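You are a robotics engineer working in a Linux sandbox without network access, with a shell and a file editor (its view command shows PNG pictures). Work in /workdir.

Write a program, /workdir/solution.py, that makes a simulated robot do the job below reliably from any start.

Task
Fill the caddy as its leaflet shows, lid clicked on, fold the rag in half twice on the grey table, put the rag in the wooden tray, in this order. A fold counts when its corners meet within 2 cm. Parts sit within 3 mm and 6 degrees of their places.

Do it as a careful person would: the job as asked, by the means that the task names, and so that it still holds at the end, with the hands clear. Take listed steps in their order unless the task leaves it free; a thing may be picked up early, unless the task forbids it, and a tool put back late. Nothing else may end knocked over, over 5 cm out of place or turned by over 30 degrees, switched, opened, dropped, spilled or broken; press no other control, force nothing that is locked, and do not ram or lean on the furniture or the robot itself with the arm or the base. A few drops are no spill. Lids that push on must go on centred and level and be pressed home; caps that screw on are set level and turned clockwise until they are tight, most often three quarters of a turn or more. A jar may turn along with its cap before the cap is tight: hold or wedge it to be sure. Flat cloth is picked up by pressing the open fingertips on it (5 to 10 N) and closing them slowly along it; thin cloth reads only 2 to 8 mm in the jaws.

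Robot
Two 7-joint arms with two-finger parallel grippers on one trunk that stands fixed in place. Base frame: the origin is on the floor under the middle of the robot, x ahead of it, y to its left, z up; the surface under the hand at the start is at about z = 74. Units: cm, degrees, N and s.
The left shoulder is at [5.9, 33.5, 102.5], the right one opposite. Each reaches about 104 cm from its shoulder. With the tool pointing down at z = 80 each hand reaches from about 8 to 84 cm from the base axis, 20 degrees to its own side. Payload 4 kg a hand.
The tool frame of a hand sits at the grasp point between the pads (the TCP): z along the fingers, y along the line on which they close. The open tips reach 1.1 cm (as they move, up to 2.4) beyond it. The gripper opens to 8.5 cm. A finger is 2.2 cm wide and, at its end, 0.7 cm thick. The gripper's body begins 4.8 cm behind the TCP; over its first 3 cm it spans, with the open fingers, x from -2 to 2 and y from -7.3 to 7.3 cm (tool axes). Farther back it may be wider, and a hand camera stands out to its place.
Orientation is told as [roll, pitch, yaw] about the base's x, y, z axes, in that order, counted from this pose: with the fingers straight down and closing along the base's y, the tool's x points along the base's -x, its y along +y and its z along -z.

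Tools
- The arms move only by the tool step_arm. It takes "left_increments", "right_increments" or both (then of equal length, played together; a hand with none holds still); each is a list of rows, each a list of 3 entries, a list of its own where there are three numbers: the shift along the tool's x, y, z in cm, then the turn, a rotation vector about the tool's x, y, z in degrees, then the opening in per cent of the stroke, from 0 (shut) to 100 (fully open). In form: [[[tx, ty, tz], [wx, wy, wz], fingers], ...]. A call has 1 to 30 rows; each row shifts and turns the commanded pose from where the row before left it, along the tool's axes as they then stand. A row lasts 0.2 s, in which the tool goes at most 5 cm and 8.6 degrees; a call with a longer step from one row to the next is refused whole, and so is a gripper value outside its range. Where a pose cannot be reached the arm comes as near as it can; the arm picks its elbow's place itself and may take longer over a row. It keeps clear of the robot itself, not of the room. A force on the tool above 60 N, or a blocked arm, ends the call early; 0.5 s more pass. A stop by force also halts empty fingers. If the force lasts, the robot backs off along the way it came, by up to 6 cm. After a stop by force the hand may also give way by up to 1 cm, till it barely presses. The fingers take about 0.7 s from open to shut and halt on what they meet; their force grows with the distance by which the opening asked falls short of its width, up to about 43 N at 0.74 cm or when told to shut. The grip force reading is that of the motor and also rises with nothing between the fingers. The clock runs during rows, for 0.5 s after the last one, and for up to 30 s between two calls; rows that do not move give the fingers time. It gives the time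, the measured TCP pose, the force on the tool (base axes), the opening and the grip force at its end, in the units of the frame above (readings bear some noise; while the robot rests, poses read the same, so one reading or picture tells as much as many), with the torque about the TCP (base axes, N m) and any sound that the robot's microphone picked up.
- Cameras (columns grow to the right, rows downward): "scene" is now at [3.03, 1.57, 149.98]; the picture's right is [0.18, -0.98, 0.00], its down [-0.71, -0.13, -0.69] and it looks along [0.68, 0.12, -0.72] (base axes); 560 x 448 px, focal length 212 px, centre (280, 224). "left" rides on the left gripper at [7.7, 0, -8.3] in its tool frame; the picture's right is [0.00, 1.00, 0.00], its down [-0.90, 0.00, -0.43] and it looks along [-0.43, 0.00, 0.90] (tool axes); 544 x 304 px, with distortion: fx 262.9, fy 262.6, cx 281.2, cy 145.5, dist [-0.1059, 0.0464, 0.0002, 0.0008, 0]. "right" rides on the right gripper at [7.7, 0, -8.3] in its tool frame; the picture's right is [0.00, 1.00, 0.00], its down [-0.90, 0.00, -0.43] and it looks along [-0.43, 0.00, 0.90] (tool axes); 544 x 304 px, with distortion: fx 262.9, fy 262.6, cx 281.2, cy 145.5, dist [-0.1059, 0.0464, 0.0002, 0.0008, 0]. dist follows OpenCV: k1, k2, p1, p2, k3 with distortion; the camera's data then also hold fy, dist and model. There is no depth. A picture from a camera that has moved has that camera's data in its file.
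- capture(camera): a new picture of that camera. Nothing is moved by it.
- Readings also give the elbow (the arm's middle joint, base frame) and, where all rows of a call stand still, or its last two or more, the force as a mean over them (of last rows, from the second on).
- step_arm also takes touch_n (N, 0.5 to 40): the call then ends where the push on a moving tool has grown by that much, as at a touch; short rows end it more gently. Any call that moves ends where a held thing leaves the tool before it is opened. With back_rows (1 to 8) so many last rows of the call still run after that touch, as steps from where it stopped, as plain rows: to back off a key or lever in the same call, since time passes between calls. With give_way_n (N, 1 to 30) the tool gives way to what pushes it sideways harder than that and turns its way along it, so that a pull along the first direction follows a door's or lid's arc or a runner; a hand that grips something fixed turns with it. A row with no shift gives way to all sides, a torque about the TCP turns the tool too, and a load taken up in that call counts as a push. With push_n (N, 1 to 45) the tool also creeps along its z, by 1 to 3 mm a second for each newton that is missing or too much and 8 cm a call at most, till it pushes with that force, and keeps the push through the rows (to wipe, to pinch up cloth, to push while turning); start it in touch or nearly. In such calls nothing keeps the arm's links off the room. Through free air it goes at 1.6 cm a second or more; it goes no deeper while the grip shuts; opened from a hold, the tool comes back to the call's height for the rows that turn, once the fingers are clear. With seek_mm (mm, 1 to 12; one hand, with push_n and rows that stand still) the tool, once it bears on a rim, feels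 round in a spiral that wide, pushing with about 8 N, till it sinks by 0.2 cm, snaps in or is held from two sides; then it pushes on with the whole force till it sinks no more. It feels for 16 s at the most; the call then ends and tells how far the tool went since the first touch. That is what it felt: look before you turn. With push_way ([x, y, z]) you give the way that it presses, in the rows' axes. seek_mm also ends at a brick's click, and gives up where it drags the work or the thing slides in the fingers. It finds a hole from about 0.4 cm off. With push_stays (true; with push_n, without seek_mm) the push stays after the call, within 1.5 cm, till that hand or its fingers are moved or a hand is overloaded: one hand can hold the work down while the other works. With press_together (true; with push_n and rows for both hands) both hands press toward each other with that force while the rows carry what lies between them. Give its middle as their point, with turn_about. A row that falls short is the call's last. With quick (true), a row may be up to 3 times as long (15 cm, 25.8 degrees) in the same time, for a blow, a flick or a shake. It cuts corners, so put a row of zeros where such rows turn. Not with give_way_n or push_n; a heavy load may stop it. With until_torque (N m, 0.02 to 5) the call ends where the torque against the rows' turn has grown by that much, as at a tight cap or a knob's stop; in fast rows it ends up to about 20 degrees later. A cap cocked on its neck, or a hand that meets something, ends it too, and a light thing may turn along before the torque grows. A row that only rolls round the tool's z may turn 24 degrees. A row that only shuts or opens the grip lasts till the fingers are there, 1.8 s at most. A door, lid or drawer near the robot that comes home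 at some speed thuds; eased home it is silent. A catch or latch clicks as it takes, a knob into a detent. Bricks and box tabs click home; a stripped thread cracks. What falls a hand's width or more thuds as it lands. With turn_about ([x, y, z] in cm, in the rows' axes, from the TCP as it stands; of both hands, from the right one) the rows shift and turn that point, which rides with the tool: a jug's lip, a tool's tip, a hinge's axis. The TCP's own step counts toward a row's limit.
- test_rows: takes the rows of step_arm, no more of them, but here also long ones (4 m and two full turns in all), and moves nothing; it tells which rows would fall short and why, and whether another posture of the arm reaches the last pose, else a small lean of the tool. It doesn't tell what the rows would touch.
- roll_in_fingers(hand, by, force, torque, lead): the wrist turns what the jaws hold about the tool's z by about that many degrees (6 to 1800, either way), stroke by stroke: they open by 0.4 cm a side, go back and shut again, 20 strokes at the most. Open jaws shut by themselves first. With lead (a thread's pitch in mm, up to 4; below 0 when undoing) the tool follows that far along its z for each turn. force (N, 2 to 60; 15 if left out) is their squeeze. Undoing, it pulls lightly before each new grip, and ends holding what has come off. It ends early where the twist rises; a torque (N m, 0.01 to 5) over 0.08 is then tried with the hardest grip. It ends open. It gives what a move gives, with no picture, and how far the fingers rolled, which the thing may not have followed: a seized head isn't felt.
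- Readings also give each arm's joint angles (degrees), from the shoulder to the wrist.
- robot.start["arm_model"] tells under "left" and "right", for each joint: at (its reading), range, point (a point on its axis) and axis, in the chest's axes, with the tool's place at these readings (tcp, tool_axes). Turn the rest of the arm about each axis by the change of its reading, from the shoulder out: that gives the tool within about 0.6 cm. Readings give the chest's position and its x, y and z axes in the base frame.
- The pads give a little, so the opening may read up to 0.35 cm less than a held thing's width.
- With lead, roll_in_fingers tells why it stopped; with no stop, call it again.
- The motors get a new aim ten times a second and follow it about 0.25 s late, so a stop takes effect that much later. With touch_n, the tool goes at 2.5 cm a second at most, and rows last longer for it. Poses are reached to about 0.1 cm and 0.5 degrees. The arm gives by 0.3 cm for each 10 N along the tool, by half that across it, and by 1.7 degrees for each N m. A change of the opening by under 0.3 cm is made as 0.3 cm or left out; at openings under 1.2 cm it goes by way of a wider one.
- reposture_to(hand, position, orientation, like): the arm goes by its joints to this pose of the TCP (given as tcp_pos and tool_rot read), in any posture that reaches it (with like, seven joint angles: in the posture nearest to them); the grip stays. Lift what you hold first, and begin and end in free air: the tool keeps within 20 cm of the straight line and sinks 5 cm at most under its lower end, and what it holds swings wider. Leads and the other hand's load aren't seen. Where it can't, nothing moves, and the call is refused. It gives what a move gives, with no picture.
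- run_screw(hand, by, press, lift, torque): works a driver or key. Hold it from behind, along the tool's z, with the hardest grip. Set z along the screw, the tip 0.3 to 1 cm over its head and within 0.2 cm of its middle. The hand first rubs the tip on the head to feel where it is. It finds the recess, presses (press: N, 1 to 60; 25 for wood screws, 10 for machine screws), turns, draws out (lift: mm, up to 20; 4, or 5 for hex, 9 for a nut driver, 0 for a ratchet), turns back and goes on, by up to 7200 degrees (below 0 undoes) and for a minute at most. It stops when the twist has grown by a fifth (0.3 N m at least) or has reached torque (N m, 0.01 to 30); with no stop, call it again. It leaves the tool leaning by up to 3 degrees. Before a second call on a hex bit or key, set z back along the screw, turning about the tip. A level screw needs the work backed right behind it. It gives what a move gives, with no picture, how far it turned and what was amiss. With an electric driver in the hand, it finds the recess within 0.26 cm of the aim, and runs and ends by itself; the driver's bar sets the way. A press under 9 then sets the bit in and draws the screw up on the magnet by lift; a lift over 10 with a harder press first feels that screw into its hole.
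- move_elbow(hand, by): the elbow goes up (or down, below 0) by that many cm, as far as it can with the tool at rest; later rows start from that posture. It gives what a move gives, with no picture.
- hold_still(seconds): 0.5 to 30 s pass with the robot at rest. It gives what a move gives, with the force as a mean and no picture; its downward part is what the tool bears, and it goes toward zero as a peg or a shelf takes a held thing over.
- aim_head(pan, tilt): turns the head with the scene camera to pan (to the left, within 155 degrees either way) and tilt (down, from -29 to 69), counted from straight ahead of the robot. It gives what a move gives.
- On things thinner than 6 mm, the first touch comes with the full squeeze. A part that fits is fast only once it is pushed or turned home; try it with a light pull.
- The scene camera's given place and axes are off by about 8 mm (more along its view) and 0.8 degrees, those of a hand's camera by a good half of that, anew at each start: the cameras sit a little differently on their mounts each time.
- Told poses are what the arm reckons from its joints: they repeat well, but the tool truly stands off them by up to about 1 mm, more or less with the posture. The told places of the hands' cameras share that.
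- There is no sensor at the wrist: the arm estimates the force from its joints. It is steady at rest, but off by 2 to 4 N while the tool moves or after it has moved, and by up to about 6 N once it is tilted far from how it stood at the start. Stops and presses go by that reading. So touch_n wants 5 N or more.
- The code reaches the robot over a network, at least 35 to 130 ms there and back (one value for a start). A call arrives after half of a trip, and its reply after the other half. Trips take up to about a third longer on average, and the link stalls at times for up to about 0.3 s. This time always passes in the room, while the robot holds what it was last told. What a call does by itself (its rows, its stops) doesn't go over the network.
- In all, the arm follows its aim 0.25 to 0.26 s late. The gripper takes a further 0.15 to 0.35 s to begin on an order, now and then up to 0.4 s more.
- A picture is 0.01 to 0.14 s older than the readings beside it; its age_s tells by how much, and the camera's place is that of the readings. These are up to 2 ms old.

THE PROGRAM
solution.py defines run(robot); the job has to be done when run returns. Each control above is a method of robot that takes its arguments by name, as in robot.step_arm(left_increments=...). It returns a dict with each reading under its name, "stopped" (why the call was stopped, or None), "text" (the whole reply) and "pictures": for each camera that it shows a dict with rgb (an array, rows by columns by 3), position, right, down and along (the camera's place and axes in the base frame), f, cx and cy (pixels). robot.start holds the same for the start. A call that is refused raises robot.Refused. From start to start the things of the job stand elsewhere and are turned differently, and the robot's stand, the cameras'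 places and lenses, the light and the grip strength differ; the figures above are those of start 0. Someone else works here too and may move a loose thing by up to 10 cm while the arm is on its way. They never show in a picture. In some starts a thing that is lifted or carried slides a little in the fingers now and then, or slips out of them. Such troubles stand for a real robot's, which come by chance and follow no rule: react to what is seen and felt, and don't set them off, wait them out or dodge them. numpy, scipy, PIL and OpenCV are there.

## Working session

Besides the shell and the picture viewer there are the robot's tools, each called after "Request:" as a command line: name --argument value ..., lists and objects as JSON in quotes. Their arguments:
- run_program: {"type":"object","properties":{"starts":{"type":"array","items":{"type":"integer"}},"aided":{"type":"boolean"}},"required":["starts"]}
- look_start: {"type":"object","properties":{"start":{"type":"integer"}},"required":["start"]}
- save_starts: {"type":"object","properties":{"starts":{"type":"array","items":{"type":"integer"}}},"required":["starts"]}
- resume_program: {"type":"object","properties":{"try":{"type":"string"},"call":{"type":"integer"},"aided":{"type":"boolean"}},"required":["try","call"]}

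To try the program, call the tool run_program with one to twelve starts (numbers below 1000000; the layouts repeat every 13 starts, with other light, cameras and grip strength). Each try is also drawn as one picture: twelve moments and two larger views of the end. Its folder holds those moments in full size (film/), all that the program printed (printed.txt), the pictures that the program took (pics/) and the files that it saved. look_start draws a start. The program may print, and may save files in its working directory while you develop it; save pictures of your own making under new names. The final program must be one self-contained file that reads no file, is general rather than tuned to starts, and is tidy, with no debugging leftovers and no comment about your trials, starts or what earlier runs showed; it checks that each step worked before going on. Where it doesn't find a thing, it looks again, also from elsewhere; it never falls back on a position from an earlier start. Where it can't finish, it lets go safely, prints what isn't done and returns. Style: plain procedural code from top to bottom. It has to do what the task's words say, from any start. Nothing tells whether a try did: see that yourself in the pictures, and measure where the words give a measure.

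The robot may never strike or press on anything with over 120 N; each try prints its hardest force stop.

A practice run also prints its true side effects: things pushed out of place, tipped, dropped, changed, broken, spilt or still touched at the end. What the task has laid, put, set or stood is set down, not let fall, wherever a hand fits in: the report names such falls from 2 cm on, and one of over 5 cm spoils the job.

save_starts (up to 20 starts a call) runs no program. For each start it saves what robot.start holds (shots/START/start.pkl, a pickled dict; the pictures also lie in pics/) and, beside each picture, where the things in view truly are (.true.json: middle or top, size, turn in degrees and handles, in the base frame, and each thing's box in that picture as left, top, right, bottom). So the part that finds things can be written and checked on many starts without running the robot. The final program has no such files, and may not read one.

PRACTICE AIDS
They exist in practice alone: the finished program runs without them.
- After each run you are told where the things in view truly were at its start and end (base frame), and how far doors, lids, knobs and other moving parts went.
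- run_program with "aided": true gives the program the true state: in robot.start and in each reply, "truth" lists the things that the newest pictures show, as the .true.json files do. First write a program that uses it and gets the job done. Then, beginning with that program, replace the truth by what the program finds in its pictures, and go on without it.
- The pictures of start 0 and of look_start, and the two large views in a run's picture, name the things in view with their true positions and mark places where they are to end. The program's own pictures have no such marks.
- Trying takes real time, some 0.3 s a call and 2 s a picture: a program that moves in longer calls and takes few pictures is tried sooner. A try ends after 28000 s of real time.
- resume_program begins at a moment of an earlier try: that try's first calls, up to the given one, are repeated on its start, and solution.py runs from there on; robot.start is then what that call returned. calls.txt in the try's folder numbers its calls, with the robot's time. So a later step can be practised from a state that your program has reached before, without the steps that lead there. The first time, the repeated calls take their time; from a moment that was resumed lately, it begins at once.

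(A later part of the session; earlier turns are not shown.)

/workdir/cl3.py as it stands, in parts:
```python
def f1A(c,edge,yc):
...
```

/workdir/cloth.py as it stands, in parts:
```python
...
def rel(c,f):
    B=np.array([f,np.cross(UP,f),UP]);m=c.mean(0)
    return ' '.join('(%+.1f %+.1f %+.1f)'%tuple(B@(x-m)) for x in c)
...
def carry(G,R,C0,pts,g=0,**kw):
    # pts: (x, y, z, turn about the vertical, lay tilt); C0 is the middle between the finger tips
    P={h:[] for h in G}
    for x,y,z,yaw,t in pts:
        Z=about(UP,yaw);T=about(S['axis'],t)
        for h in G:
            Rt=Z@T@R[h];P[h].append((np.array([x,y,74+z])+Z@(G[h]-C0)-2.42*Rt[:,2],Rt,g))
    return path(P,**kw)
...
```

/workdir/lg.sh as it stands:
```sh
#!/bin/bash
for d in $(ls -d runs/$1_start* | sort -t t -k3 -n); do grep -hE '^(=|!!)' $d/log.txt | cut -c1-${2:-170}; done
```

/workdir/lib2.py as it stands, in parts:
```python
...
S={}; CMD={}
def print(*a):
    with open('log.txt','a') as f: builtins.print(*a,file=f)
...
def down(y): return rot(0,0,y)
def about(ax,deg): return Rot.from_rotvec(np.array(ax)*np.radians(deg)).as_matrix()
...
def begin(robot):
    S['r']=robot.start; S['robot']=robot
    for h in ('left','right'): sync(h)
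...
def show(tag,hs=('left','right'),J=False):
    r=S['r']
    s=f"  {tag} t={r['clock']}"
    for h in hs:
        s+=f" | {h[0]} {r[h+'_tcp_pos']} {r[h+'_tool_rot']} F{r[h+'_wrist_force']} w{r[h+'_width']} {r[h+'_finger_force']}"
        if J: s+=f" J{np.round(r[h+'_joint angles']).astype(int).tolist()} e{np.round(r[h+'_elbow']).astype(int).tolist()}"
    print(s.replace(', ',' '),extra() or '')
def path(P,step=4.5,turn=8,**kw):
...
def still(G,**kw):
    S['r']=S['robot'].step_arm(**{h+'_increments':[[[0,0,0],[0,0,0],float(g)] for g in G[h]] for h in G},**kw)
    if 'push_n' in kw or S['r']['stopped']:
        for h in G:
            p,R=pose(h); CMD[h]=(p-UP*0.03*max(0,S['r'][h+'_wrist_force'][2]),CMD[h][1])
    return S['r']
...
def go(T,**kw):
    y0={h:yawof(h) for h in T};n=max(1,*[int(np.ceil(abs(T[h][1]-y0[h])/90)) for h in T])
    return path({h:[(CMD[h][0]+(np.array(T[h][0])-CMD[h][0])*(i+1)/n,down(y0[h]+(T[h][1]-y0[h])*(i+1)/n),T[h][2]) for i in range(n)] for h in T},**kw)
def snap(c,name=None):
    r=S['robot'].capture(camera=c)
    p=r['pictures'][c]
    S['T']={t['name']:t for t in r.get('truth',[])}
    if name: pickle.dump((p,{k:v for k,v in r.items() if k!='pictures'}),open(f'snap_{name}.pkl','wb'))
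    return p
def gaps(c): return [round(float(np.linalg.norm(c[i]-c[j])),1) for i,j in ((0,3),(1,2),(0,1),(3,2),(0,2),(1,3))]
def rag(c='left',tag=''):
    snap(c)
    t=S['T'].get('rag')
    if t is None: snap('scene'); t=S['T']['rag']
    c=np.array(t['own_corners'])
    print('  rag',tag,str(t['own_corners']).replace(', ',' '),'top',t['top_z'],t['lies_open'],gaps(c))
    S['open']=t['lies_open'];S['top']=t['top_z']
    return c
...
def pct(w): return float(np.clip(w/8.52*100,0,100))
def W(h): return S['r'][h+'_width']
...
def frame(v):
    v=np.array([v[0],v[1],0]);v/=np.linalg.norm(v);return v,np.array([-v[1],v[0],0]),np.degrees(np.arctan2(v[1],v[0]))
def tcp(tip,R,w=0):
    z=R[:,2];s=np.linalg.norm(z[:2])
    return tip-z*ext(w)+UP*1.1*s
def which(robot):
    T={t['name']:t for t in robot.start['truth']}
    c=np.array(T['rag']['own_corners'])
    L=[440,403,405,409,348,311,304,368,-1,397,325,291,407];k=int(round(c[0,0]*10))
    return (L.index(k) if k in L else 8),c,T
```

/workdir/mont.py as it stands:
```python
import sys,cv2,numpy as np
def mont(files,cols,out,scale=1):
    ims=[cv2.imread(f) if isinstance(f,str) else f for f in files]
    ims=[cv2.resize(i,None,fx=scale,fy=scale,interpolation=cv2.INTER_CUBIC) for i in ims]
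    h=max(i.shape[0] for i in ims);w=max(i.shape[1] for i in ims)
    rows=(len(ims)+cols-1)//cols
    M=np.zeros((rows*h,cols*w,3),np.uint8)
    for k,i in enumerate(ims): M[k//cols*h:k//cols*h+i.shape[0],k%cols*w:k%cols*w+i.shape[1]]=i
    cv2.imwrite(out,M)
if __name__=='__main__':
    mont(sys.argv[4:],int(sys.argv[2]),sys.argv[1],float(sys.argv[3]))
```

```bash
cd /workdir; ./lg.sh 020 200
```

```text
== start 0 {}
= fold1A [0.2, 0.2] [-0.7  0.8  0.1] [-0.3  0.6  0.2] 75.5 open side 4.0
= drag [-0.   0.2  0.2 -0. ] [0.0, 0.48] [0.0, 0.43] hang (-4.1 +1.8 -0.0) (+2.2 -1.4 +0.1) (+3.7 -0.1 -0.0) (-1.8 -0.3 -0.0)
= end  (+0.3 -4.0 -0.1) (+0.6 +0.1 -0.1) (-1.3 +2.6 -0.1) (+0.3 +1.1 +0.3) MAX 6.8 [5.1, 3.1, 4.1, 2.2, 6.8, 1.1] top 76.7 0.31
== start 1 {'drag': 0.6}
= fold1A [0.48, 0.4] [-0.4  0.9  0.1] [-0.4  0.8  0.2] 75.4 open side 3.8
!! stopped in row 4 (right hand): the held thing left the tool; the commanded pose is now the measured one ['stopped in row 4 (right hand): the held thing left the tool; the commanded pose is now the 
= drag [1.1 0.6 0.5 1. ] [0.53, 0.89] [0.0, 0.29] hang (-4.2 +1.3 -0.8) (+1.5 -5.6 +2.4) (+6.5 +3.1 -0.8) (-3.9 +1.3 -0.8)
= end  (-3.2 -0.2 -0.0) (+2.8 -7.8 +0.1) (+3.5 +6.2 -0.0) (-3.1 +1.9 -0.0) MAX 14.1 [2.1, 14.1, 9.7, 7.9, 9.4, 11.3] top 77.4 0.26
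== start 2 {'drag': 1.2}
= fold1A [0.26, 0.2] [-0.7  0.8  0.2] [-0.3  0.7  0.2] 75.5 open side 4.0
= drag [0.7 0.4 0.5 0.6] [0.0, 0.33] [0.0, 0.33] hang (-3.0 +0.6 -0.1) (+1.5 -0.3 +0.2) (+3.2 -0.5 -0.2) (-1.7 +0.3 +0.2)
= end  (-1.1 -2.4 +0.0) (+5.0 -0.7 +0.0) (-2.8 +3.0 +0.0) (-1.0 -0.1 +0.0) MAX 8.6 [2.3, 8.6, 6.3, 3.6, 5.7, 6.0] top 77.3 0.29
== start 3 {'ic': 3.5}
= fold1A [0.29, 0.2] [-0.7  0.9  0.1] [-0.2  0.7  0.2] 75.5 open side 3.8
= drag [0. 0. 0. 0.] [0.16, 0.4] [0.16, 0.33] hang (-3.4 -1.0 -0.1) (+3.4 +1.0 +0.1) (+2.6 -0.3 -0.4) (-2.6 +0.3 +0.4)
= end  (-0.2 -0.9 +0.2) (+0.2 +0.9 -0.2) (-0.0 -0.5 -0.2) (+0.2 +0.6 +0.2) MAX 1.8 [1.5, 1.4, 1.8, 1.2, 0.5, 0.4] top 77.0 0.26
== start 4 {'ic': 3.5, 'drag': 0.6}
= fold1A [0.32, 0.36] [-0.7  0.8  0.1] [-0.4  0.7  0.2] 75.5 open side 4.1
= drag [-0.1  0.3  0.2 -0.2] [0.5, 0.25] [0.14, 0.25] hang (-3.2 +1.8 -0.8) (+3.4 -1.4 +1.3) (+2.1 -1.0 -0.6) (-2.4 +0.7 +0.2)
= end  (-3.0 +2.0 -0.3) (+5.1 -0.6 +0.6) (-1.3 -1.3 -0.3) (-0.9 -0.1 -0.1) MAX 8.6 [3.0, 6.5, 8.6, 1.3, 3.7, 6.1] top 77.1 0.28
== start 5 {'ic': 3.5, 'drag': 1.2}
= fold1A [0.24, 0.36] [-0.7  0.9  0.1] [-0.3  0.7  0.2] 75.5 open side 4.0
= drag [0.3 0.2 0.  0.2] [0.36, 0.77] [0.19, 0.36] hang (-3.7 +0.1 -0.1) (+3.5 +1.3 +0.0) (+3.1 -0.8 -0.4) (-2.9 -0.5 +0.4)
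= end  (-0.5 -0.6 +0.2) (+0.5 +2.7 -0.1) (-0.1 -1.4 -0.1) (+0.1 -0.7 +0.1) MAX 4.2 [0.7, 4.2, 3.5, 0.8, 0.9, 3.4] top 76.8 0.27
== start 6 {}
= fold1A [0.23, 0.2] [-0.7  0.8  0.1] [-0.3  0.6  0.2] 75.5 open side 4.1
= drag [-0.   0.3  0.3 -0. ] [0.0, 0.63] [0.0, 0.59] hang (-1.0 -3.5 +0.3) (+1.9 +1.4 -0.0) (+2.8 +2.4 -0.1) (-3.7 -0.3 -0.1)
= end  (+0.6 -6.4 -0.2) (+0.4 -0.5 -0.2) (-1.2 +4.4 -0.2) (+0.0 +2.6 +0.5) MAX 10.9 [9.0, 5.2, 5.9, 2.3, 10.9, 3.2] top 77.5 0.32
== start 7 {'drag': 0.6}
= fold1A [0.23, 0.23] [-0.7  0.8  0.1] [-0.2  0.7  0.2] 75.5 open side 3.9
= drag [0.4 0.4 0.4 0.4] [0.0, 0.6] [0.0, 0.29] hang (-0.4 -1.4 +0.2) (+0.9 +0.6 +0.3) (+0.7 +1.4 -0.7) (-1.2 -0.6 +0.2)
= end  (+0.6 -2.9 +0.0) (+1.0 -0.3 +0.0) (-1.9 +2.8 +0.0) (+0.1 +0.5 +0.0) MAX 6.2 [3.4, 4.2, 2.6, 3.0, 6.2, 1.2] top 76.9 0.3
== start 8 {'drag': 1.2}
= fold1A [0.24, 0.41] [-0.7  0.8  0.1] [-0.3  0.7  0.2] 75.5 open side 4.0
!! stopped in row 4 (right hand): the held thing left the tool; the commanded pose is now the measured one ['stopped in row 4 (right hand): the held thing left the tool; the commanded pose is now the 
= drag [1.7 0.8 0.8 1.3] [0.52, 0.56] [0.0, 0.28] hang (-4.8 +0.7 -0.1) (+4.9 -0.9 +0.3) (+4.6 -0.0 -0.1) (-4.7 +0.3 -0.1)
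= end  (-0.3 +1.0 +0.2) (+0.8 -1.7 -0.1) (+0.0 -1.9 +0.1) (-0.6 +2.6 -0.1) MAX 4.5 [1.7, 0.8, 2.9, 4.5, 2.9, 4.5] top 77.6 0.27
== start 9 {'ic': 3.5}
= fold1A [0.24, 0.24] [-0.6  0.8  0.1] [-0.3  0.6  0.2] 75.5 open side 4.1
= drag [0. 0. 0. 0.] [0.2, 0.32] [0.2, 0.32] hang (-2.2 -1.4 -0.0) (+1.3 +1.7 +0.2) (+1.5 +0.4 -0.1) (-0.6 -0.7 -0.0)
= end  (+0.1 -1.2 +0.1) (-0.1 +1.4 -0.0) (-0.1 +0.2 -0.0) (+0.1 -0.4 -0.0) MAX 2.6 [0.8, 1.2, 2.6, 0.7, 1.4, 1.8] top 76.6 0.27
== start 10 {'ic': 3.5, 'drag': 0.6}
= fold1A [0.24, 0.19] [-0.7  0.9  0.1] [-0.3  0.6  0.2] 75.5 open side 4.0
= drag [0.2 0.  0.  0.2] [0.32, 0.43] [0.32, 0.41] hang (-4.0 +0.1 -1.5) (+3.3 +1.5 +0.7) (+3.3 -0.8 +0.8) (-2.6 -0.8 +0.0)
= end  (-1.3 -0.5 +0.0) (+0.7 +2.5 +0.0) (+0.6 -0.7 +0.0) (+0.0 -1.4 +0.0) MAX 3.9 [1.6, 3.1, 3.5, 0.9, 1.9, 3.9] top 78.7 0.27
== start 11 {'ic': 3.5, 'drag': 1.2}
= fold1A [0.52, 0.28] [-0.1  1.   0.1] [-0.1  1.   0.2] 75.5 open side 3.8
!! stopped in row 5 (right hand): the held thing left the tool; the commanded pose is now the measured one ['stopped in row 5 (right hand): the held thing left the tool; the commanded pose is now the 
= drag [0.4 0.1 0.1 0.4] [0.52, 1.04] [0.0, 1.0] hang (+0.4 -4.1 +0.7) (+0.7 +0.6 -0.2) (+3.3 +3.7 -0.2) (-4.4 -0.1 -0.2)
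= end  (+2.5 -7.4 +0.0) (+1.5 -4.3 +0.0) (-2.6 +7.2 -0.1) (-1.3 +4.6 +0.0) MAX 15.5 [12.6, 12.2, 3.3, 2.9, 15.5, 9.3] top 77.7 0.31
```

```bash
cd /workdir; cat > cl5.py <<'E'
def release(hs,g=28):
    still({h:[g]*3 for h in hs})
    path({h:[(CMD[h][0]-CMD[h][1][:,2]*2+UP*2,CMD[h][1],g)] for h in hs},step=1)
    path({h:[(CMD[h][0]+UP*12-[6,0,0],CMD[h][1],g)] for h in hs})
def f2(c,edge,yc,s=-1,w=5.3,wc=None,ic=3.,bite=.4,bias=0,bc=0,tn=16,tf=12,n=7,tilt=20,pull=0):
    N,K=('right','left') if s>0 else ('left','right')
    e=c[0]+c[3]-c[1]-c[2];ex,ey,a=frame([e[1],-e[0]]);m=c.mean(0)+bc*ey;m[2]=74
    F=(c[2]+c[3])/2-.8*ex+bias*ey;F[2]=74
    G={N:F+(bite+1.06)*ex,K:m+(14.6-ic)*ex};ww={N:w,K:wc or w};g={h:pct(ww[h]) for h in G}
    R={K:about(ey,tf)@down(a+180),N:about(ey,-tn)@down(a+180)}
    go({N:(m-12*s*ey-3*ex+20*UP,a+180,g[N]),K:(G[K]+14*s*ey+20*UP,a+180,g[K])})
    path({h:[(tcp(G[h],R[h],ww[h])+12*UP+(12*s if h==K else 0)*ey,R[h],g[h]),(tcp(G[h],R[h],ww[h])+12*UP,R[h],g[h]),(tcp(G[h],R[h],ww[h])+1*UP,R[h],g[h])] for h in G});show('above',J=True)
    still({h:[g[h]]*8 for h in G},push_n=n);show('push')
    still({h:list(np.linspace(g[h],0,int(w*2.3)))+[0,0] for h in G},push_n=n);show('shut');ws=[W(h) for h in G]
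    c1=rag(N);o='= in %s'%(np.sign((c.mean(0)-c)@ey)*((c1-c)@ey))
    C=(G['left']+G['right'])/2;S['axis']=s*ex
    carry(G,R,C,[(C[0],C[1],4,0,0)],step=.7);snap(N);G[K]=G[K]+pull*ex;carry(G,R,C,[(C[0]-3,C[1],19,0,0)],step=2)
    c2=rag(N,'hang');print(o,ws,[W(h) for h in G],'hang',rel(c2,-ey))
    T=90*s-a;L=18;yc=min(yc,3 if edge<39 else 0)
    carry(G,R,C,[(edge-3,yc,L+1,T,0)],step=2,turn=5);show('out',J=True)
    carry(G,R,C,[(edge-3,yc,10,T,0),(edge+6,yc,8,T,0),(edge+L-3,yc,4.5,T,tilt*.7),(edge+L+1.5,yc,1.2,T,tilt)],step=1.5);show('laid',J=True)
    release(list(G))
    c=rag('left','end');d=c-c.mean(0);print('= end ',' '.join('(%+.1f %+.1f)'%(x[0],x[1]*s) for x in d),'MAX',max(gaps(c)),gaps(c),'top',S['top'],S['open'])
    return c
E
cat > main.py <<'E'
def run(robot):
    import os
    begin(robot);k=int(os.getcwd().split('start')[-1])
    s,c,T=which(robot)
    edge=T['grey table']['top'][0]-29;yc=T['grey table']['top'][1]
    kw=[dict(),dict(w=8.2),dict(bite=1.5,bias=.4,tf=15,ic=2.8),dict(bite=1.5,bias=.4,tf=15,ic=2.8,w=8.2)][k%4]
    print('== start',k,kw)
    c=f1A(c,edge,yc);c=f2(c,edge,yc,**kw)
E
cat lib2.py cloth.py cl2.py cl3.py cl5.py main.py > solution.py; python3 mock.py 1 4
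```

```text
mock ok 1 46.7
mock ok 4 45.3
```

Request:
run_program --starts '[1,2,3,4,5,6,7,8,10,11,17,20]' --aided true

```text
start 1: the program ran to its end; ended at 75 s after 26 calls; force stops 0; side effects: none; picture: runs/021_start1/film.png
truly, at the start (base frame, cm): paste caddy middle [46.6, -33.9, 75.4], turned 108.0 degrees; paste jar middle [66.6, -29.0, 77.0], turned 3.0 degrees; sponge damper middle [69.1, -39.9, 75.7], turned -18.0 degrees; round brush middle [59.5, -38.5, 75.9], turned -86.0 degrees; jar lid middle [70.6, -48.4, 74.7], turned 173.0 degrees; rag middle [56.9, -2.7, 74.1], its own corners [[40.3, 15.1, 74.1], [42.6, -21.0, 74.1], [72.6, -19.9, 74.1], [70.3, 16.2, 74.3]], 100% lying open; grey table top [65.3, -4.0, 74.0], turned -90.0 degrees; wooden tray top [54.3, 31.5, 74.5], turned -90.0 degrees; brush rest middle [59.2, -37.1, 74.9], turned -86.0 degrees; wooden tray middle [54.3, 31.5, 75.5], turned -90.0 degrees; leaflet middle [83.3, -3.4, 87.3], turned -89.0 degrees
truly, at the end (base frame, cm): paste caddy middle [46.6, -33.9, 75.4], turned 108.0 degrees; paste jar middle [66.6, -29.0, 77.0], turned 3.0 degrees; sponge damper middle [69.1, -39.9, 75.7], turned -18.0 degrees; round brush middle [59.5, -38.5, 75.9], turned -86.0 degrees; jar lid middle [70.6, -48.4, 74.7], turned 173.0 degrees; rag middle [49.0, -8.3, 74.6], its own corners [[41.2, 2.6, 74.1], [42.6, 1.6, 74.3], [37.0, -14.6, 74.3], [37.3, -14.7, 74.1]], 34% lying open; grey table top [65.3, -4.0, 74.0], turned -90.0 degrees; wooden tray top [54.3, 31.5, 74.5], turned -90.0 degrees; brush rest middle [59.2, -37.1, 74.9], turned -86.0 degrees; leaflet middle [83.3, -3.4, 87.3], turned -89.0 degrees; wooden tray middle [54.3, 31.5,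 75.5], turned -90.0 degrees

start 2: the program ran to its end; ended at 92 s after 26 calls; force stops 0; side effects: none; picture: runs/021_start2/film.png
truly, at the start (base frame, cm): paste caddy middle [48.2, -24.2, 75.4], turned -96.0 degrees; paste jar middle [66.5, -21.1, 77.0], turned 37.0 degrees; sponge damper middle [75.7, -18.0, 75.7], turned 22.0 degrees; round brush middle [59.0, -21.1, 75.9], turned -84.0 degrees; jar lid middle [76.2, -33.6, 74.7], turned 78.0 degrees; rag middle [54.5, 4.2, 74.1], its own corners [[40.5, 24.2, 74.1], [37.7, -12.0, 74.1], [67.6, -15.1, 74.1], [70.4, 21.0, 74.3]], 100% lying open; grey table top [65.3, 6.0, 74.0], turned -90.0 degrees; wooden tray top [54.3, 41.5, 74.5], turned -90.0 degrees; brush rest middle [58.6, -19.6, 74.9], turned -84.0 degrees
truly, at the end (base frame, cm): paste caddy middle [48.2, -24.2, 75.4], turned -96.0 degrees; paste jar middle [66.5, -21.1, 77.0], turned 37.0 degrees; sponge damper middle [75.7, -18.0, 75.7], turned 22.0 degrees; round brush middle [59.0, -21.1, 75.9], turned -84.0 degrees; jar lid middle [76.2, -33.6, 74.7], turned 78.0 degrees; rag middle [48.9, 3.4, 74.5], its own corners [[40.4, 9.2, 74.1], [41.3, 12.0, 74.2], [39.4, 11.5, 74.1], [39.9, 8.0, 74.2]], 29% lying open; grey table top [65.3, 6.0, 74.0], turned -90.0 degrees; wooden tray top [54.3, 41.5, 74.5], turned -90.0 degrees; brush rest middle [58.6, -19.6, 74.9], turned -84.0 degrees; leaflet middle [84.1, 16.4, 87.3], turned -86.0 degrees; wooden tray middle [54.3, 41.5, 75.5], turned -90.0 degrees

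start 3: the program ran to its end; ended at 83 s after 26 calls; force stops 0; side effects: none; picture: runs/021_start3/film.png
truly, at the start (base frame, cm): paste caddy middle [45.9, -30.1, 75.4], turned -63.0 degrees; paste jar middle [67.7, -31.6, 77.0], turned 69.0 degrees; sponge damper middle [80.6, -36.9, 75.7], turned -163.0 degrees; round brush middle [60.0, -30.7, 75.9], turned -80.0 degrees; jar lid middle [69.1, -44.3, 74.7], turned 120.0 degrees; rag middle [56.0, 3.4, 74.1], its own corners [[40.9, 22.5, 74.1], [40.2, -13.7, 74.1], [70.2, -15.1, 74.1], [70.9, 21.1, 74.3]], 100% lying open; grey table top [65.3, 1.0, 74.0], turned -90.0 degrees; wooden tray top [54.3, 36.5, 74.5], turned -90.0 degrees; brush rest middle [59.6, -29.3, 74.9], turned -80.0 degrees; wooden tray middle [54.3, 36.5, 75.5], turned -90.0 degrees; leaflet middle [83.9, 7.4, 87.3], turned -91.0 degrees
truly, at the end (base frame, cm): paste caddy middle [45.9, -30.1, 75.4], turned -63.0 degrees; paste jar middle [67.7, -31.6, 77.0], turned 69.0 degrees; sponge damper middle [80.6, -36.9, 75.7], turned -163.0 degrees; round brush middle [60.0, -30.7, 75.9], turned -80.0 degrees; jar lid middle [69.1, -44.3, 74.7], turned 120.0 degrees; rag middle [49.9, 0.3, 74.6], its own corners [[41.3, 7.6, 74.1], [41.6, 7.3, 74.6], [40.4, 6.5, 74.4], [40.7, 6.4, 74.3]], 26% lying open; grey table top [65.3, 1.0, 74.0], turned -90.0 degrees; wooden tray top [54.3, 36.5, 74.5], turned -90.0 degrees; brush rest middle [59.6, -29.3, 74.9], turned -80.0 degrees; leaflet middle [83.9, 7.4, 87.3], turned -91.0 degrees; wooden tray middle [54.3, 36.5, 75.5], turned -90.0 degrees

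start 4: the program ran to its end; ended at 77 s after 26 calls; force stops 0; side effects: none; picture: runs/021_start4/film.png
truly, at the start (base frame, cm): paste caddy middle [37.7, -38.2, 75.4], turned 91.0 degrees; paste jar middle [52.9, -26.2, 77.0], turned 166.0 degrees; sponge damper middle [58.3, -37.6, 75.7], turned -145.0 degrees; round brush middle [50.0, -41.5, 75.9], turned -89.0 degrees; jar lid middle [68.3, -46.8, 74.7], turned -25.0 degrees; rag middle [51.4, -1.0, 74.1], its own corners [[34.8, 16.9, 74.1], [37.0, -19.3, 74.1], [67.1, -18.3, 74.1], [64.8, 17.8, 74.3]], 100% lying open; grey table top [60.3, -4.0, 74.0], turned -90.0 degrees; wooden tray top [49.3, 31.5, 74.5], turned -90.0 degrees; brush rest middle [49.8, -40.0, 74.9], turned -89.0 degrees
truly, at the end (base frame, cm): paste caddy middle [37.7, -38.2, 75.4], turned 91.0 degrees; paste jar middle [52.9, -26.2, 77.0], turned 166.0 degrees; sponge damper middle [58.3, -37.6, 75.7], turned -145.0 degrees; round brush middle [50.0, -41.5, 75.9], turned -89.0 degrees; jar lid middle [68.3, -46.8, 74.7], turned -25.0 degrees; rag middle [44.5, -5.1, 74.7], its own corners [[35.3, -0.5, 74.1], [35.7, 2.9, 74.3], [34.9, 3.0, 74.1], [35.2, -2.1, 74.2]], 27% lying open; grey table top [60.3, -4.0, 74.0], turned -90.0 degrees; wooden tray top [49.3, 31.5, 74.5], turned -90.0 degrees; leaflet middle [78.1, 3.1, 87.3], turned -92.0 degrees; wooden tray middle [49.3, 31.5, 75.5], turned -90.0 degrees; brush rest middle [49.8, -40.0, 74.9], turned -89.0 degrees

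start 5: the program ran to its end; ended at 75 s after 26 calls; force stops 0; side effects: none; picture: runs/021_start5/film.png
truly, at the start (base frame, cm): paste caddy middle [40.8, -48.3, 75.4], turned -2.0 degrees; paste jar middle [63.2, -32.7, 77.0], turned -65.0 degrees; sponge damper middle [71.5, -43.0, 75.7], turned 75.0 degrees; round brush middle [56.3, -37.5, 75.9], turned -87.0 degrees; jar lid middle [55.1, -50.5, 74.7], turned -12.0 degrees; rag middle [49.8, -7.5, 74.1], its own corners [[31.1, 8.1, 74.1], [37.9, -27.4, 74.1], [67.5, -22.7, 74.1], [60.8, 12.9, 74.3]], 100% lying open; grey table top [60.3, -4.0, 74.0], turned -90.0 degrees; wooden tray top [49.3, 31.5, 74.5], turned -90.0 degrees; brush rest middle [56.0, -36.0, 74.9], turned -87.0 degrees
truly, at the end (base frame, cm): paste caddy middle [40.8, -48.3, 75.4], turned -2.0 degrees; paste jar middle [63.2, -32.7, 77.0], turned -65.0 degrees; sponge damper middle [71.5, -43.0, 75.7], turned 75.0 degrees; round brush middle [56.3, -37.5, 75.9], turned -87.0 degrees; jar lid middle [55.1, -50.5, 74.7], turned -12.0 degrees; rag middle [45.6, -4.7, 74.5], its own corners [[36.6, 1.0, 74.1], [38.1, 3.7, 74.3], [36.5, 3.5, 74.1], [36.7, 0.0, 74.3]], 28% lying open; grey table top [60.3, -4.0, 74.0], turned -90.0 degrees; wooden tray top [49.3, 31.5, 74.5], turned -90.0 degrees; brush rest middle [56.0, -36.0, 74.9], turned -87.0 degrees; leaflet middle [78.2, 7.6, 87.3], turned -88.0 degrees; wooden tray middle [49.3, 31.5, 75.5], turned -90.0 degrees

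start 6: the program ran to its end; ended at 79 s after 26 calls; force stops 0; side effects: none; picture: runs/021_start6/film.png
truly, at the start (base frame, cm): paste caddy middle [34.9, -36.4, 75.4], turned -76.0 degrees; paste jar middle [56.5, -43.9, 77.0], turned 159.0 degrees; sponge damper middle [48.9, -49.3, 75.7], turned 84.0 degrees; round brush middle [51.8, -30.7, 75.9], turned -109.0 degrees; jar lid middle [70.3, -31.9, 74.7], turned -17.0 degrees; rag middle [46.5, -6.0, 74.1], its own corners [[30.4, 12.3, 74.1], [31.6, -23.9, 74.1], [61.6, -23.8, 74.1], [60.4, 12.5, 74.3]], 100% lying open; grey table top [55.3, -4.0, 74.0], turned -90.0 degrees; wooden tray top [44.3, 31.5, 74.5], turned -90.0 degrees; brush rest middle [52.1, -29.2, 74.9], turned -109.0 degrees; leaflet middle [72.6, 1.4, 87.3], turned -87.0 degrees
truly, at the end (base frame, cm): paste caddy middle [34.9, -36.4, 75.4], turned -76.0 degrees; paste jar middle [56.5, -43.9, 77.0], turned 159.0 degrees; sponge damper middle [48.9, -49.3, 75.7], turned 84.0 degrees; round brush middle [51.8, -30.7, 75.9], turned -109.0 degrees; jar lid middle [70.3, -31.9, 74.7], turned -17.0 degrees; rag middle [39.2, -4.7, 74.6], its own corners [[30.2, 0.8, 74.1], [30.8, 3.0, 74.2], [29.2, 2.4, 74.1], [30.0, -0.2, 74.2]], 27% lying open; grey table top [55.3, -4.0, 74.0], turned -90.0 degrees; wooden tray top [44.3, 31.5, 74.5], turned -90.0 degrees; brush rest middle [52.1, -29.2, 74.9], turned -109.0 degrees; leaflet middle [72.6, 1.4, 87.3], turned -87.0 degrees; wooden tray middle [44.3, 31.5, 75.5], turned -90.0 degrees

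start 7: the program ran to its end; ended at 84 s after 26 calls; force stops 0; side effects: none; picture: runs/021_start7/film.png
truly, at the start (base frame, cm): paste caddy middle [42.2, -37.1, 75.4], turned -98.0 degrees; paste jar middle [69.2, -37.2, 77.0], turned -102.0 degrees; sponge damper middle [78.5, -35.5, 75.7], turned 82.0 degrees; round brush middle [60.6, -34.1, 75.9], turned -71.0 degrees; jar lid middle [68.1, -47.2, 74.7], turned -97.0 degrees; rag middle [50.2, -5.3, 74.1], its own corners [[36.8, 15.0, 74.1], [33.0, -21.0, 74.1], [62.8, -24.9, 74.1], [66.5, 11.0, 74.3]], 100% lying open; grey table top [60.3, -4.0, 74.0], turned -90.0 degrees; wooden tray top [49.3, 31.5, 74.5], turned -90.0 degrees; brush rest middle [59.9, -32.8, 74.9], turned -71.0 degrees; wooden tray middle [49.3, 31.5, 75.5], turned -90.0 degrees; leaflet middle [77.3, -3.6, 87.3], turned -91.0 degrees
truly, at the end (base frame, cm): paste caddy middle [42.2, -37.1, 75.4], turned -98.0 degrees; paste jar middle [69.2, -37.2, 77.0], turned -102.0 degrees; sponge damper middle [78.5, -35.5, 75.7], turned 82.0 degrees; round brush middle [60.6, -34.1, 75.9], turned -71.0 degrees; jar lid middle [68.1, -47.2, 74.7], turned -97.0 degrees; rag middle [45.3, -4.5, 74.6], its own corners [[36.1, 1.0, 74.1], [36.9, 3.2, 74.3], [35.5, 2.4, 74.1], [36.0, 0.1, 74.2]], 28% lying open; grey table top [60.3, -4.0, 74.0], turned -90.0 degrees; wooden tray top [49.3, 31.5, 74.5], turned -90.0 degrees; brush rest middle [59.9, -32.8, 74.9], turned -71.0 degrees; leaflet middle [77.3, -3.6, 87.3], turned -91.0 degrees; wooden tray middle [49.3, 31.5, 75.5], turned -90.0 degrees

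start 8: the program ran to its end; ended at 86 s after 26 calls; force stops 0; side effects: none; picture: runs/021_start8/film.png
truly, at the start (base frame, cm): paste caddy middle [46.1, -33.7, 75.4], turned 92.0 degrees; paste jar middle [72.5, -24.0, 77.0], turned 106.0 degrees; sponge damper middle [58.5, -22.7, 75.7], turned -50.0 degrees; round brush middle [64.3, -35.4, 75.9], turned -94.0 degrees; jar lid middle [85.3, -22.6, 74.7], turned 16.0 degrees; rag middle [56.3, 2.5, 74.1], its own corners [[40.9, 21.4, 74.1], [40.8, -14.8, 74.1], [70.8, -15.8, 74.1], [70.9, 20.4, 74.3]], 100% lying open; grey table top [65.3, 1.0, 74.0], turned -90.0 degrees; wooden tray top [54.3, 36.5, 74.5], turned -90.0 degrees; leaflet middle [83.0, 8.5, 87.3], turned -92.0 degrees; brush rest middle [64.3, -33.9, 74.9], turned -94.0 degrees; wooden tray middle [54.3, 36.5, 75.5], turned -90.0 degrees
truly, at the end (base frame, cm): paste caddy middle [46.1, -33.7, 75.4], turned 92.0 degrees; paste jar middle [72.5, -24.0, 77.0], turned 106.0 degrees; sponge damper middle [58.5, -22.7, 75.7], turned -50.0 degrees; round brush middle [64.3, -35.4, 75.9], turned -94.0 degrees; rag middle [49.1, 0.1, 74.6], its own corners [[40.1, 5.4, 74.1], [40.7, 8.4, 74.3], [40.0, 8.6, 74.1], [40.0, 3.9, 74.3]], 29% lying open; grey table top [65.3, 1.0, 74.0], turned -90.0 degrees; wooden tray top [54.3, 36.5, 74.5], turned -90.0 degrees; leaflet middle [83.0, 8.5, 87.3], turned -92.0 degrees; wooden tray middle [54.3, 36.5, 75.5], turned -90.0 degrees; brush rest middle [64.3, -33.9, 74.9], turned -94.0 degrees

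start 10: the program ran to its end; ended at 88 s after 26 calls; force stops 0; side effects: none; picture: runs/021_start10/film.png
truly, at the start (base frame, cm): paste caddy middle [40.3, -34.6, 75.4], turned -56.0 degrees; paste jar middle [64.2, -27.8, 77.0], turned -100.0 degrees; sponge damper middle [69.5, -37.4, 75.7], turned -107.0 degrees; round brush middle [54.0, -28.5, 75.9], turned -90.0 degrees; jar lid middle [59.9, -37.3, 74.7], turned -167.0 degrees; rag middle [48.5, 6.7, 74.1], its own corners [[32.5, 25.1, 74.1], [33.6, -11.1, 74.1], [63.6, -11.1, 74.1], [62.5, 25.1, 74.3]], 100% lying open; grey table top [60.3, 6.0, 74.0], turned -90.0 degrees; wooden tray top [49.3, 41.5, 74.5], turned -90.0 degrees; leaflet middle [77.8, 0.9, 87.3], turned -91.0 degrees; brush rest middle [53.8, -27.0, 74.9], turned -90.0 degrees
truly, at the end (base frame, cm): paste caddy middle [40.3, -34.6, 75.4], turned -56.0 degrees; paste jar middle [64.2, -27.8, 77.0], turned -100.0 degrees; sponge damper middle [69.5, -37.4, 75.7], turned -107.0 degrees; round brush middle [54.0, -28.5, 75.9], turned -90.0 degrees; jar lid middle [59.9, -37.3, 74.7], turned -167.0 degrees; rag middle [44.3, 2.4, 74.5], its own corners [[36.0, 11.2, 74.1], [35.7, 8.7, 74.7], [34.9, 8.5, 74.4], [35.0, 8.1, 74.3]], 28% lying open; grey table top [60.3, 6.0, 74.0], turned -90.0 degrees; wooden tray top [49.3, 41.5, 74.5], turned -90.0 degrees; brush rest middle [53.8, -27.0, 74.9], turned -90.0 degrees; leaflet middle [77.8, 0.9, 87.3], turned -91.0 degrees; wooden tray middle [49.3, 41.5, 75.5], turned -90.0 degrees

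start 11: the program ran to its end; ended at 83 s after 26 calls; force stops 0; side effects: none; picture: runs/021_start11/film.png
truly, at the start (base frame, cm): paste caddy middle [36.8, -35.0, 75.4], turned 83.0 degrees; paste jar middle [55.7, -26.0, 77.0], turned 168.0 degrees; sponge damper middle [61.2, -40.3, 75.7], turned -16.0 degrees; round brush middle [51.5, -38.7, 75.9], turned -89.0 degrees; jar lid middle [64.6, -29.1, 74.7], turned -86.0 degrees; rag middle [45.3, -2.2, 74.1], its own corners [[29.1, 16.0, 74.1], [30.6, -20.2, 74.1], [60.6, -19.8, 74.1], [59.1, 16.3, 74.3]], 100% lying open; grey table top [55.3, -4.0, 74.0], turned -90.0 degrees; wooden tray top [44.3, 31.5, 74.5], turned -90.0 degrees; brush rest middle [51.3, -37.2, 74.9], turned -89.0 degrees; leaflet middle [72.6, 8.0, 87.3], turned -89.0 degrees
truly, at the end (base frame, cm): paste caddy middle [36.8, -35.0, 75.4], turned 83.0 degrees; paste jar middle [55.7, -26.0, 77.0], turned 168.0 degrees; sponge damper middle [61.2, -40.3, 75.7], turned -16.0 degrees; round brush middle [51.5, -38.7, 75.9], turned -89.0 degrees; jar lid middle [64.6, -29.1, 74.7], turned -86.0 degrees; rag middle [40.1, -5.1, 74.5], its own corners [[31.1, -0.1, 74.1], [31.7, 2.9, 74.2], [30.0, 2.3, 74.1], [30.8, -0.9, 74.2]], 30% lying open; grey table top [55.3, -4.0, 74.0], turned -90.0 degrees; wooden tray top [44.3, 31.5, 74.5], turned -90.0 degrees; leaflet middle [72.6, 8.0, 87.3], turned -89.0 degrees; brush rest middle [51.3, -37.2, 74.9], turned -89.0 degrees; wooden tray middle [44.3, 31.5, 75.5], turned -90.0 degrees

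start 17: the program ran to its end; ended at 83 s after 26 calls; force stops 0; side effects: none; picture: runs/021_start17/film.png
truly, at the start (base frame, cm): paste caddy middle [37.7, -38.2, 75.4], turned 91.0 degrees; paste jar middle [52.9, -26.2, 77.0], turned 166.0 degrees; sponge damper middle [58.3, -37.6, 75.7], turned -145.0 degrees; round brush middle [50.0, -41.5, 75.9], turned -89.0 degrees; jar lid middle [68.3, -46.8, 74.7], turned -25.0 degrees; rag middle [51.4, -1.0, 74.1], its own corners [[34.8, 16.9, 74.1], [37.0, -19.3, 74.1], [67.1, -18.3, 74.1], [64.8, 17.8, 74.3]], 100% lying open; grey table top [60.3, -4.0, 74.0], turned -90.0 degrees; wooden tray top [49.3, 31.5, 74.5], turned -90.0 degrees; brush rest middle [49.8, -40.0, 74.9], turned -89.0 degrees
truly, at the end (base frame, cm): paste caddy middle [37.7, -38.2, 75.4], turned 91.0 degrees; paste jar middle [52.9, -26.2, 77.0], turned 166.0 degrees; sponge damper middle [58.3, -37.6, 75.7], turned -145.0 degrees; round brush middle [50.0, -41.5, 75.9], turned -89.0 degrees; jar lid middle [68.3, -46.8, 74.7], turned -25.0 degrees; rag middle [45.2, -4.8, 74.5], its own corners [[36.5, 1.5, 74.1], [37.3, 3.4, 74.2], [35.6, 2.6, 74.1], [36.2, 0.3, 74.2]], 28% lying open; grey table top [60.3, -4.0, 74.0], turned -90.0 degrees; wooden tray top [49.3, 31.5, 74.5], turned -90.0 degrees; leaflet middle [78.1, 3.1, 87.3], turned -92.0 degrees; wooden tray middle [49.3, 31.5, 75.5], turned -90.0 degrees; brush rest middle [49.8, -40.0, 74.9], turned -89.0 degrees

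start 20: the program ran to its end; ended at 72 s after 26 calls; force stops 0; side effects: none; picture: runs/021_start20/film.png
truly, at the start (base frame, cm): paste caddy middle [42.2, -37.1, 75.4], turned -98.0 degrees; paste jar middle [69.2, -37.2, 77.0], turned -102.0 degrees; sponge damper middle [78.5, -35.5, 75.7], turned 82.0 degrees; round brush middle [60.6, -34.1, 75.9], turned -71.0 degrees; jar lid middle [68.1, -47.2, 74.7], turned -97.0 degrees; rag middle [50.2, -5.3, 74.1], its own corners [[36.8, 15.0, 74.1], [33.0, -21.0, 74.1], [62.8, -24.9, 74.1], [66.5, 11.0, 74.3]], 100% lying open; grey table top [60.3, -4.0, 74.0], turned -90.0 degrees; wooden tray top [49.3, 31.5, 74.5], turned -90.0 degrees; brush rest middle [59.9, -32.8, 74.9], turned -71.0 degrees; wooden tray middle [49.3, 31.5, 75.5], turned -90.0 degrees; leaflet middle [77.3, -3.6, 87.3], turned -91.0 degrees
truly, at the end (base frame, cm): paste caddy middle [42.2, -37.1, 75.4], turned -98.0 degrees; paste jar middle [69.2, -37.2, 77.0], turned -102.0 degrees; sponge damper middle [78.5, -35.5, 75.7], turned 82.0 degrees; round brush middle [60.6, -34.1, 75.9], turned -71.0 degrees; jar lid middle [68.1, -47.2, 74.7], turned -97.0 degrees; rag middle [42.6, -8.4, 75.2], its own corners [[34.5, 2.1, 74.1], [35.8, 3.9, 74.1], [39.1, -17.1, 74.2], [42.3, -8.1, 74.1]], 31% lying open; grey table top [60.3, -4.0, 74.0], turned -90.0 degrees; wooden tray top [49.3, 31.5, 74.5], turned -90.0 degrees; brush rest middle [59.9, -32.8, 74.9], turned -71.0 degrees; leaflet middle [77.3, -3.6, 87.3], turned -91.0 degrees; wooden tray middle [49.3, 31.5, 75.5], turned -90.0 degrees
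```

```bash
cd /workdir; ./lg.sh 021 200
```

```text
== start 1 {'w': 8.2}
= fold1A [0.29, 0.2] [-0.6  0.9  0.1] [-0.3  0.7  0.2] 75.5 open side 3.8
= in [4.2 3.5 3.5 3.8] [1.0, 0.84] [0.96, 0.79] hang (+0.1 -7.3 +1.5) (+0.3 -5.9 +3.0) (+3.1 +7.7 -2.2) (-3.5 +5.5 -2.2)
= end  (+1.7 -8.9) (+3.1 -7.9) (-2.5 +8.3) (-2.2 +8.4) MAX 17.7 [17.7, 17.1, 1.7, 0.4, 17.7, 17.1] top 77.1 0.34
== start 2 {'bite': 1.5, 'bias': 0.4, 'tf': 15, 'ic': 2.8}
= fold1A [0.26, 0.2] [-0.7  0.8  0.2] [-0.3  0.7  0.2] 75.5 open side 4.0
= in [2.2 2.8 1.9 2. ] [0.36, 0.89] [0.36, 0.79] hang (-1.1 +0.1 -0.2) (+0.8 -0.7 +1.2) (+0.6 -0.9 -0.6) (-0.3 +1.5 -0.5)
= end  (+0.1 +1.0) (+1.0 -1.8) (-0.9 -1.3) (-0.4 +2.2) MAX 4.2 [1.3, 2.0, 2.9, 3.5, 2.5, 4.2] top 76.6 0.29
== start 3 {'bite': 1.5, 'bias': 0.4, 'tf': 15, 'ic': 2.8, 'w': 8.2}
= fold1A [0.23, 0.33] [-0.7  0.9  0.1] [-0.3  0.7  0.2] 75.5 open side 3.9
= in [5.2 4.3 3.7 3.4] [0.68, 0.56] [0.56, 0.33] hang (-0.8 -0.8 -0.2) (+0.7 +0.0 +1.0) (+0.2 +0.9 -0.3) (-0.1 -0.1 -0.5)
= end  (+0.3 -0.7) (+0.6 -0.4) (-0.6 +0.4) (-0.3 +0.5) MAX 1.5 [1.4, 1.5, 0.7, 0.3, 1.5, 1.3] top 76.6 0.26
== start 4 {}
= fold1A [0.25, 0.25] [-0.7  0.7  0.1] [-0.2  0.7  0.2] 75.5 open side 4.0
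= in [2.5 2.7 2.6 2.5] [0.43, 0.83] [0.4, 0.79] hang (-1.4 +1.2 -0.7) (+1.3 -1.7 +1.2) (+0.9 -1.8 +0.2) (-0.9 +2.3 -0.7)
= end  (+0.0 +1.3) (+0.4 -2.1) (-0.4 -2.2) (-0.1 +2.9) MAX 5.1 [1.6, 0.8, 3.4, 5.1, 3.5, 5.0] top 76.9 0.27
== start 5 {'w': 8.2}
= fold1A [0.24, 0.19] [-0.6  0.9  0.1] [-0.3  0.7  0.2] 75.5 open side 3.9
= in [3.9 4.6 4.3 3.8] [0.43, 0.36] [0.43, 0.36] hang (-1.1 +0.6 -1.0) (+1.8 -1.3 +1.7) (-0.2 -0.6 -0.2) (-0.6 +1.3 -0.6)
= end  (-0.4 +1.0) (+1.1 -1.7) (-0.5 -1.5) (-0.3 +2.0) MAX 4.0 [1.0, 1.6, 3.1, 3.5, 2.5, 4.0] top 76.6 0.28
== start 6 {'bite': 1.5, 'bias': 0.4, 'tf': 15, 'ic': 2.8}
= fold1A [0.23, 0.2] [-0.7  0.8  0.1] [-0.3  0.6  0.2] 75.5 open side 4.1
= in [2.3 2.8 1.9 2. ] [0.4, 0.33] [0.4, 0.26] hang (-0.9 +0.3 -0.3) (+0.4 -0.9 +1.1) (+0.6 -0.4 -0.6) (-0.1 +1.0 -0.3)
= end  (+0.1 +0.7) (+0.8 -1.5) (-0.9 -0.9) (-0.1 +1.7) MAX 3.3 [1.0, 1.7, 2.3, 2.7, 1.9, 3.3] top 77.1 0.27
== start 7 {'bite': 1.5, 'bias': 0.4, 'tf': 15, 'ic': 2.8, 'w': 8.2}
= fold1A [0.23, 0.23] [-0.7  0.8  0.1] [-0.2  0.6  0.2] 75.5 open side 3.9
= in [3.5 4.2 3.4 3.3] [0.65, 0.73] [0.52, 0.65] hang (-1.3 -0.2 -0.1) (+1.0 -0.2 +0.9) (+1.1 +0.1 -0.5) (-0.8 +0.3 -0.3)
= end  (-0.0 +0.7) (+0.8 -1.5) (-0.6 -0.7) (-0.1 +1.6) MAX 3.2 [0.9, 1.6, 2.3, 2.4, 1.5, 3.2] top 77.1 0.28
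== start 8 {}
= fold1A [0.24, 0.41] [-0.7  0.8  0.1] [-0.3  0.7  0.2] 75.5 open side 4.0
= in [2.4 2.5 2.5 2.4] [0.64, 0.99] [0.48, 0.92] hang (-1.6 +1.1 -0.6) (+1.4 -1.6 +1.0) (+1.3 -1.8 +0.1) (-1.1 +2.3 -0.6)
= end  (-0.1 +1.2) (+0.5 -1.8) (-0.2 -2.0) (-0.2 +2.7) MAX 4.7 [1.5, 0.8, 3.1, 4.7, 3.2, 4.6] top 76.9 0.29
== start 10 {'bite': 1.5, 'bias': 0.4, 'tf': 15, 'ic': 2.8}
= fold1A [0.24, 0.19] [-0.7  0.9  0.1] [-0.3  0.6  0.2] 75.5 open side 4.0
= in [4.3 3.4 3.1 2.8] [0.41, 0.43] [0.41, 0.41] hang (-1.8 -2.5 +0.6) (+1.2 +1.2 +0.6) (+1.1 +1.0 -0.6) (-0.5 +0.2 -0.7)
= end  (+0.6 -2.1) (+0.3 +0.4) (-0.5 +0.6) (-0.4 +1.0) MAX 3.3 [3.3, 0.9, 2.6, 0.4, 2.9, 1.0] top 76.4 0.28
== start 11 {'bite': 1.5, 'bias': 0.4, 'tf': 15, 'ic': 2.8, 'w': 8.2}
= fold1A [0.52, 0.28] [-0.1  1.   0.1] [-0.1  1.   0.2] 75.5 open side 3.8
= in [3.8 3.5 3.4 3.5] [0.72, 0.4] [0.52, 0.4] hang (-2.0 +1.1 -0.1) (+1.9 -1.7 +1.2) (+1.7 -1.1 -0.7) (-1.5 +1.7 -0.3)
= end  (+0.2 +1.1) (+0.8 -1.9) (-0.9 -1.2) (-0.1 +1.9) MAX 3.9 [0.9, 1.8, 3.1, 3.3, 2.6, 3.9] top 76.3 0.3
== start 17 {'w': 8.2}
= fold1A [0.24, 0.24] [-0.7  0.8  0.1] [-0.3  0.7  0.2] 75.5 open side 4.0
= in [3.7 3.8 3.8 3.6] [0.8, 0.48] [0.67, 0.4] hang (-1.1 -1.3 -0.5) (+1.2 +0.6 +1.4) (+0.5 +1.1 -0.3) (-0.6 -0.4 -0.5)
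= end  (+0.1 +0.4) (+0.9 -1.4) (-0.8 -0.7) (-0.2 +1.6) MAX 3.3 [1.2, 1.9, 2.1, 2.4, 1.4, 3.3] top 76.5 0.28
== start 20 {}
= fold1A [0.28, 0.4] [-0.6  0.9  0.1] [-0.3  0.8  0.2] 75.5 open side 3.9
= in [2.3 2.1 2.1 2.2] [1.0, 1.0] [1.0, 1.0] hang (-1.3 -7.0 +0.8) (+0.4 -6.5 +2.1) (+4.7 +5.3 -1.5) (-3.8 +8.2 -1.5)
= end  (-3.4 -6.9) (-2.1 -8.7) (+1.2 +12.3) (+4.4 +3.3) MAX 21.3 [12.8, 21.3, 2.2, 9.6, 19.7, 13.6] top 79.1 0.31
```

```bash
cd /workdir; cat kin.py; python3 -c "
import pickle
s=pickle.load(open('shots/6/start.pkl','rb'))
import json
print(json.dumps(s['arm_model']['right']))
"; ls runs/021_start6/film; python3 mont.py v/a.png 2 1 runs/021_start6/film/$(ls runs/021_start6/film | sed -n 10p) runs/021_start6/film/$(ls runs/021_start6/film | tail -1)
```

```text
import numpy as np,pickle
from scipy.spatial.transform import Rotation as Rot
M=pickle.load(open('/workdir/shots/0/start.pkl','rb'))['arm_model']
def fk(h,q):
    m=M[h];R=np.eye(3);t=np.zeros(3);pts=[]
    for i in range(7):
        p=np.array(m['point'][i]);pts.append(R@p+t)
        Ri=Rot.from_rotvec(np.array(m['axis'][i])*np.radians(q[i]-m['at'][i])).as_matrix()
        t=t+R@(p-Ri@p);R=R@Ri
    o=np.array([0,0,102.5])
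    return R@np.array(m['tcp'])+t+o,R@np.array(m['tool_axes']).T,np.array(pts)+o
if __name__=='__main__':
    np.set_printoptions(precision=1,suppress=True)
    print(fk('left',[-23.3, 30.5, -26.8, 86.3, 15.0, 66.3, 174.1]))
    print(fk('left',[0]*7));print(fk('right',[0]*7))
{"at": [-9.12, 29.64, 31.83, 81.25, -15.75, 73.58, -137.99], "range": [[-175.0, 175.0], [-126.0, 126.0], [-175.0, 175.0], [2.0, 145.0], [-175.0, 175.0], [-117.0, 117.0], [-175.0, 175.0]], "point": [[6.0, -33.0, -12.84], [5.91, -33.53, 0.0], [16.09, -35.81, 18.28], [26.74, -36.97, 36.4], [41.96, -49.87, 30.34], [49.51, -56.66, 27.34], [49.51, -56.65, 10.59]], "axis": [[0.0, 0.0, 1.0], [0.1584, 0.9874, 0.0], [-0.4883, 0.0784, -0.8691], [0.5872, 0.7662, -0.2609], [-0.7123, 0.6423, 0.2831], [0.6695, 0.7428, -0.0005], [0.0006, 0.0001, 1.0]], "slides": [false, false, false, false, false, false, false], "tcp": [49.5, -56.65, -3.61], "tool_axes": [[-1.0, 0.0003, 0.0006], [0.0003, 1.0, -0.0001], [-0.0006, -0.0001, -1.0]]}
00_0s.png
01_13s.png
02_20s.png
03_29s.png
04_35s.png
05_43s.png
06_43s.png
07_59s.png
08_67s.png
09_73s.png
10_79s.png
11_79s.png
```

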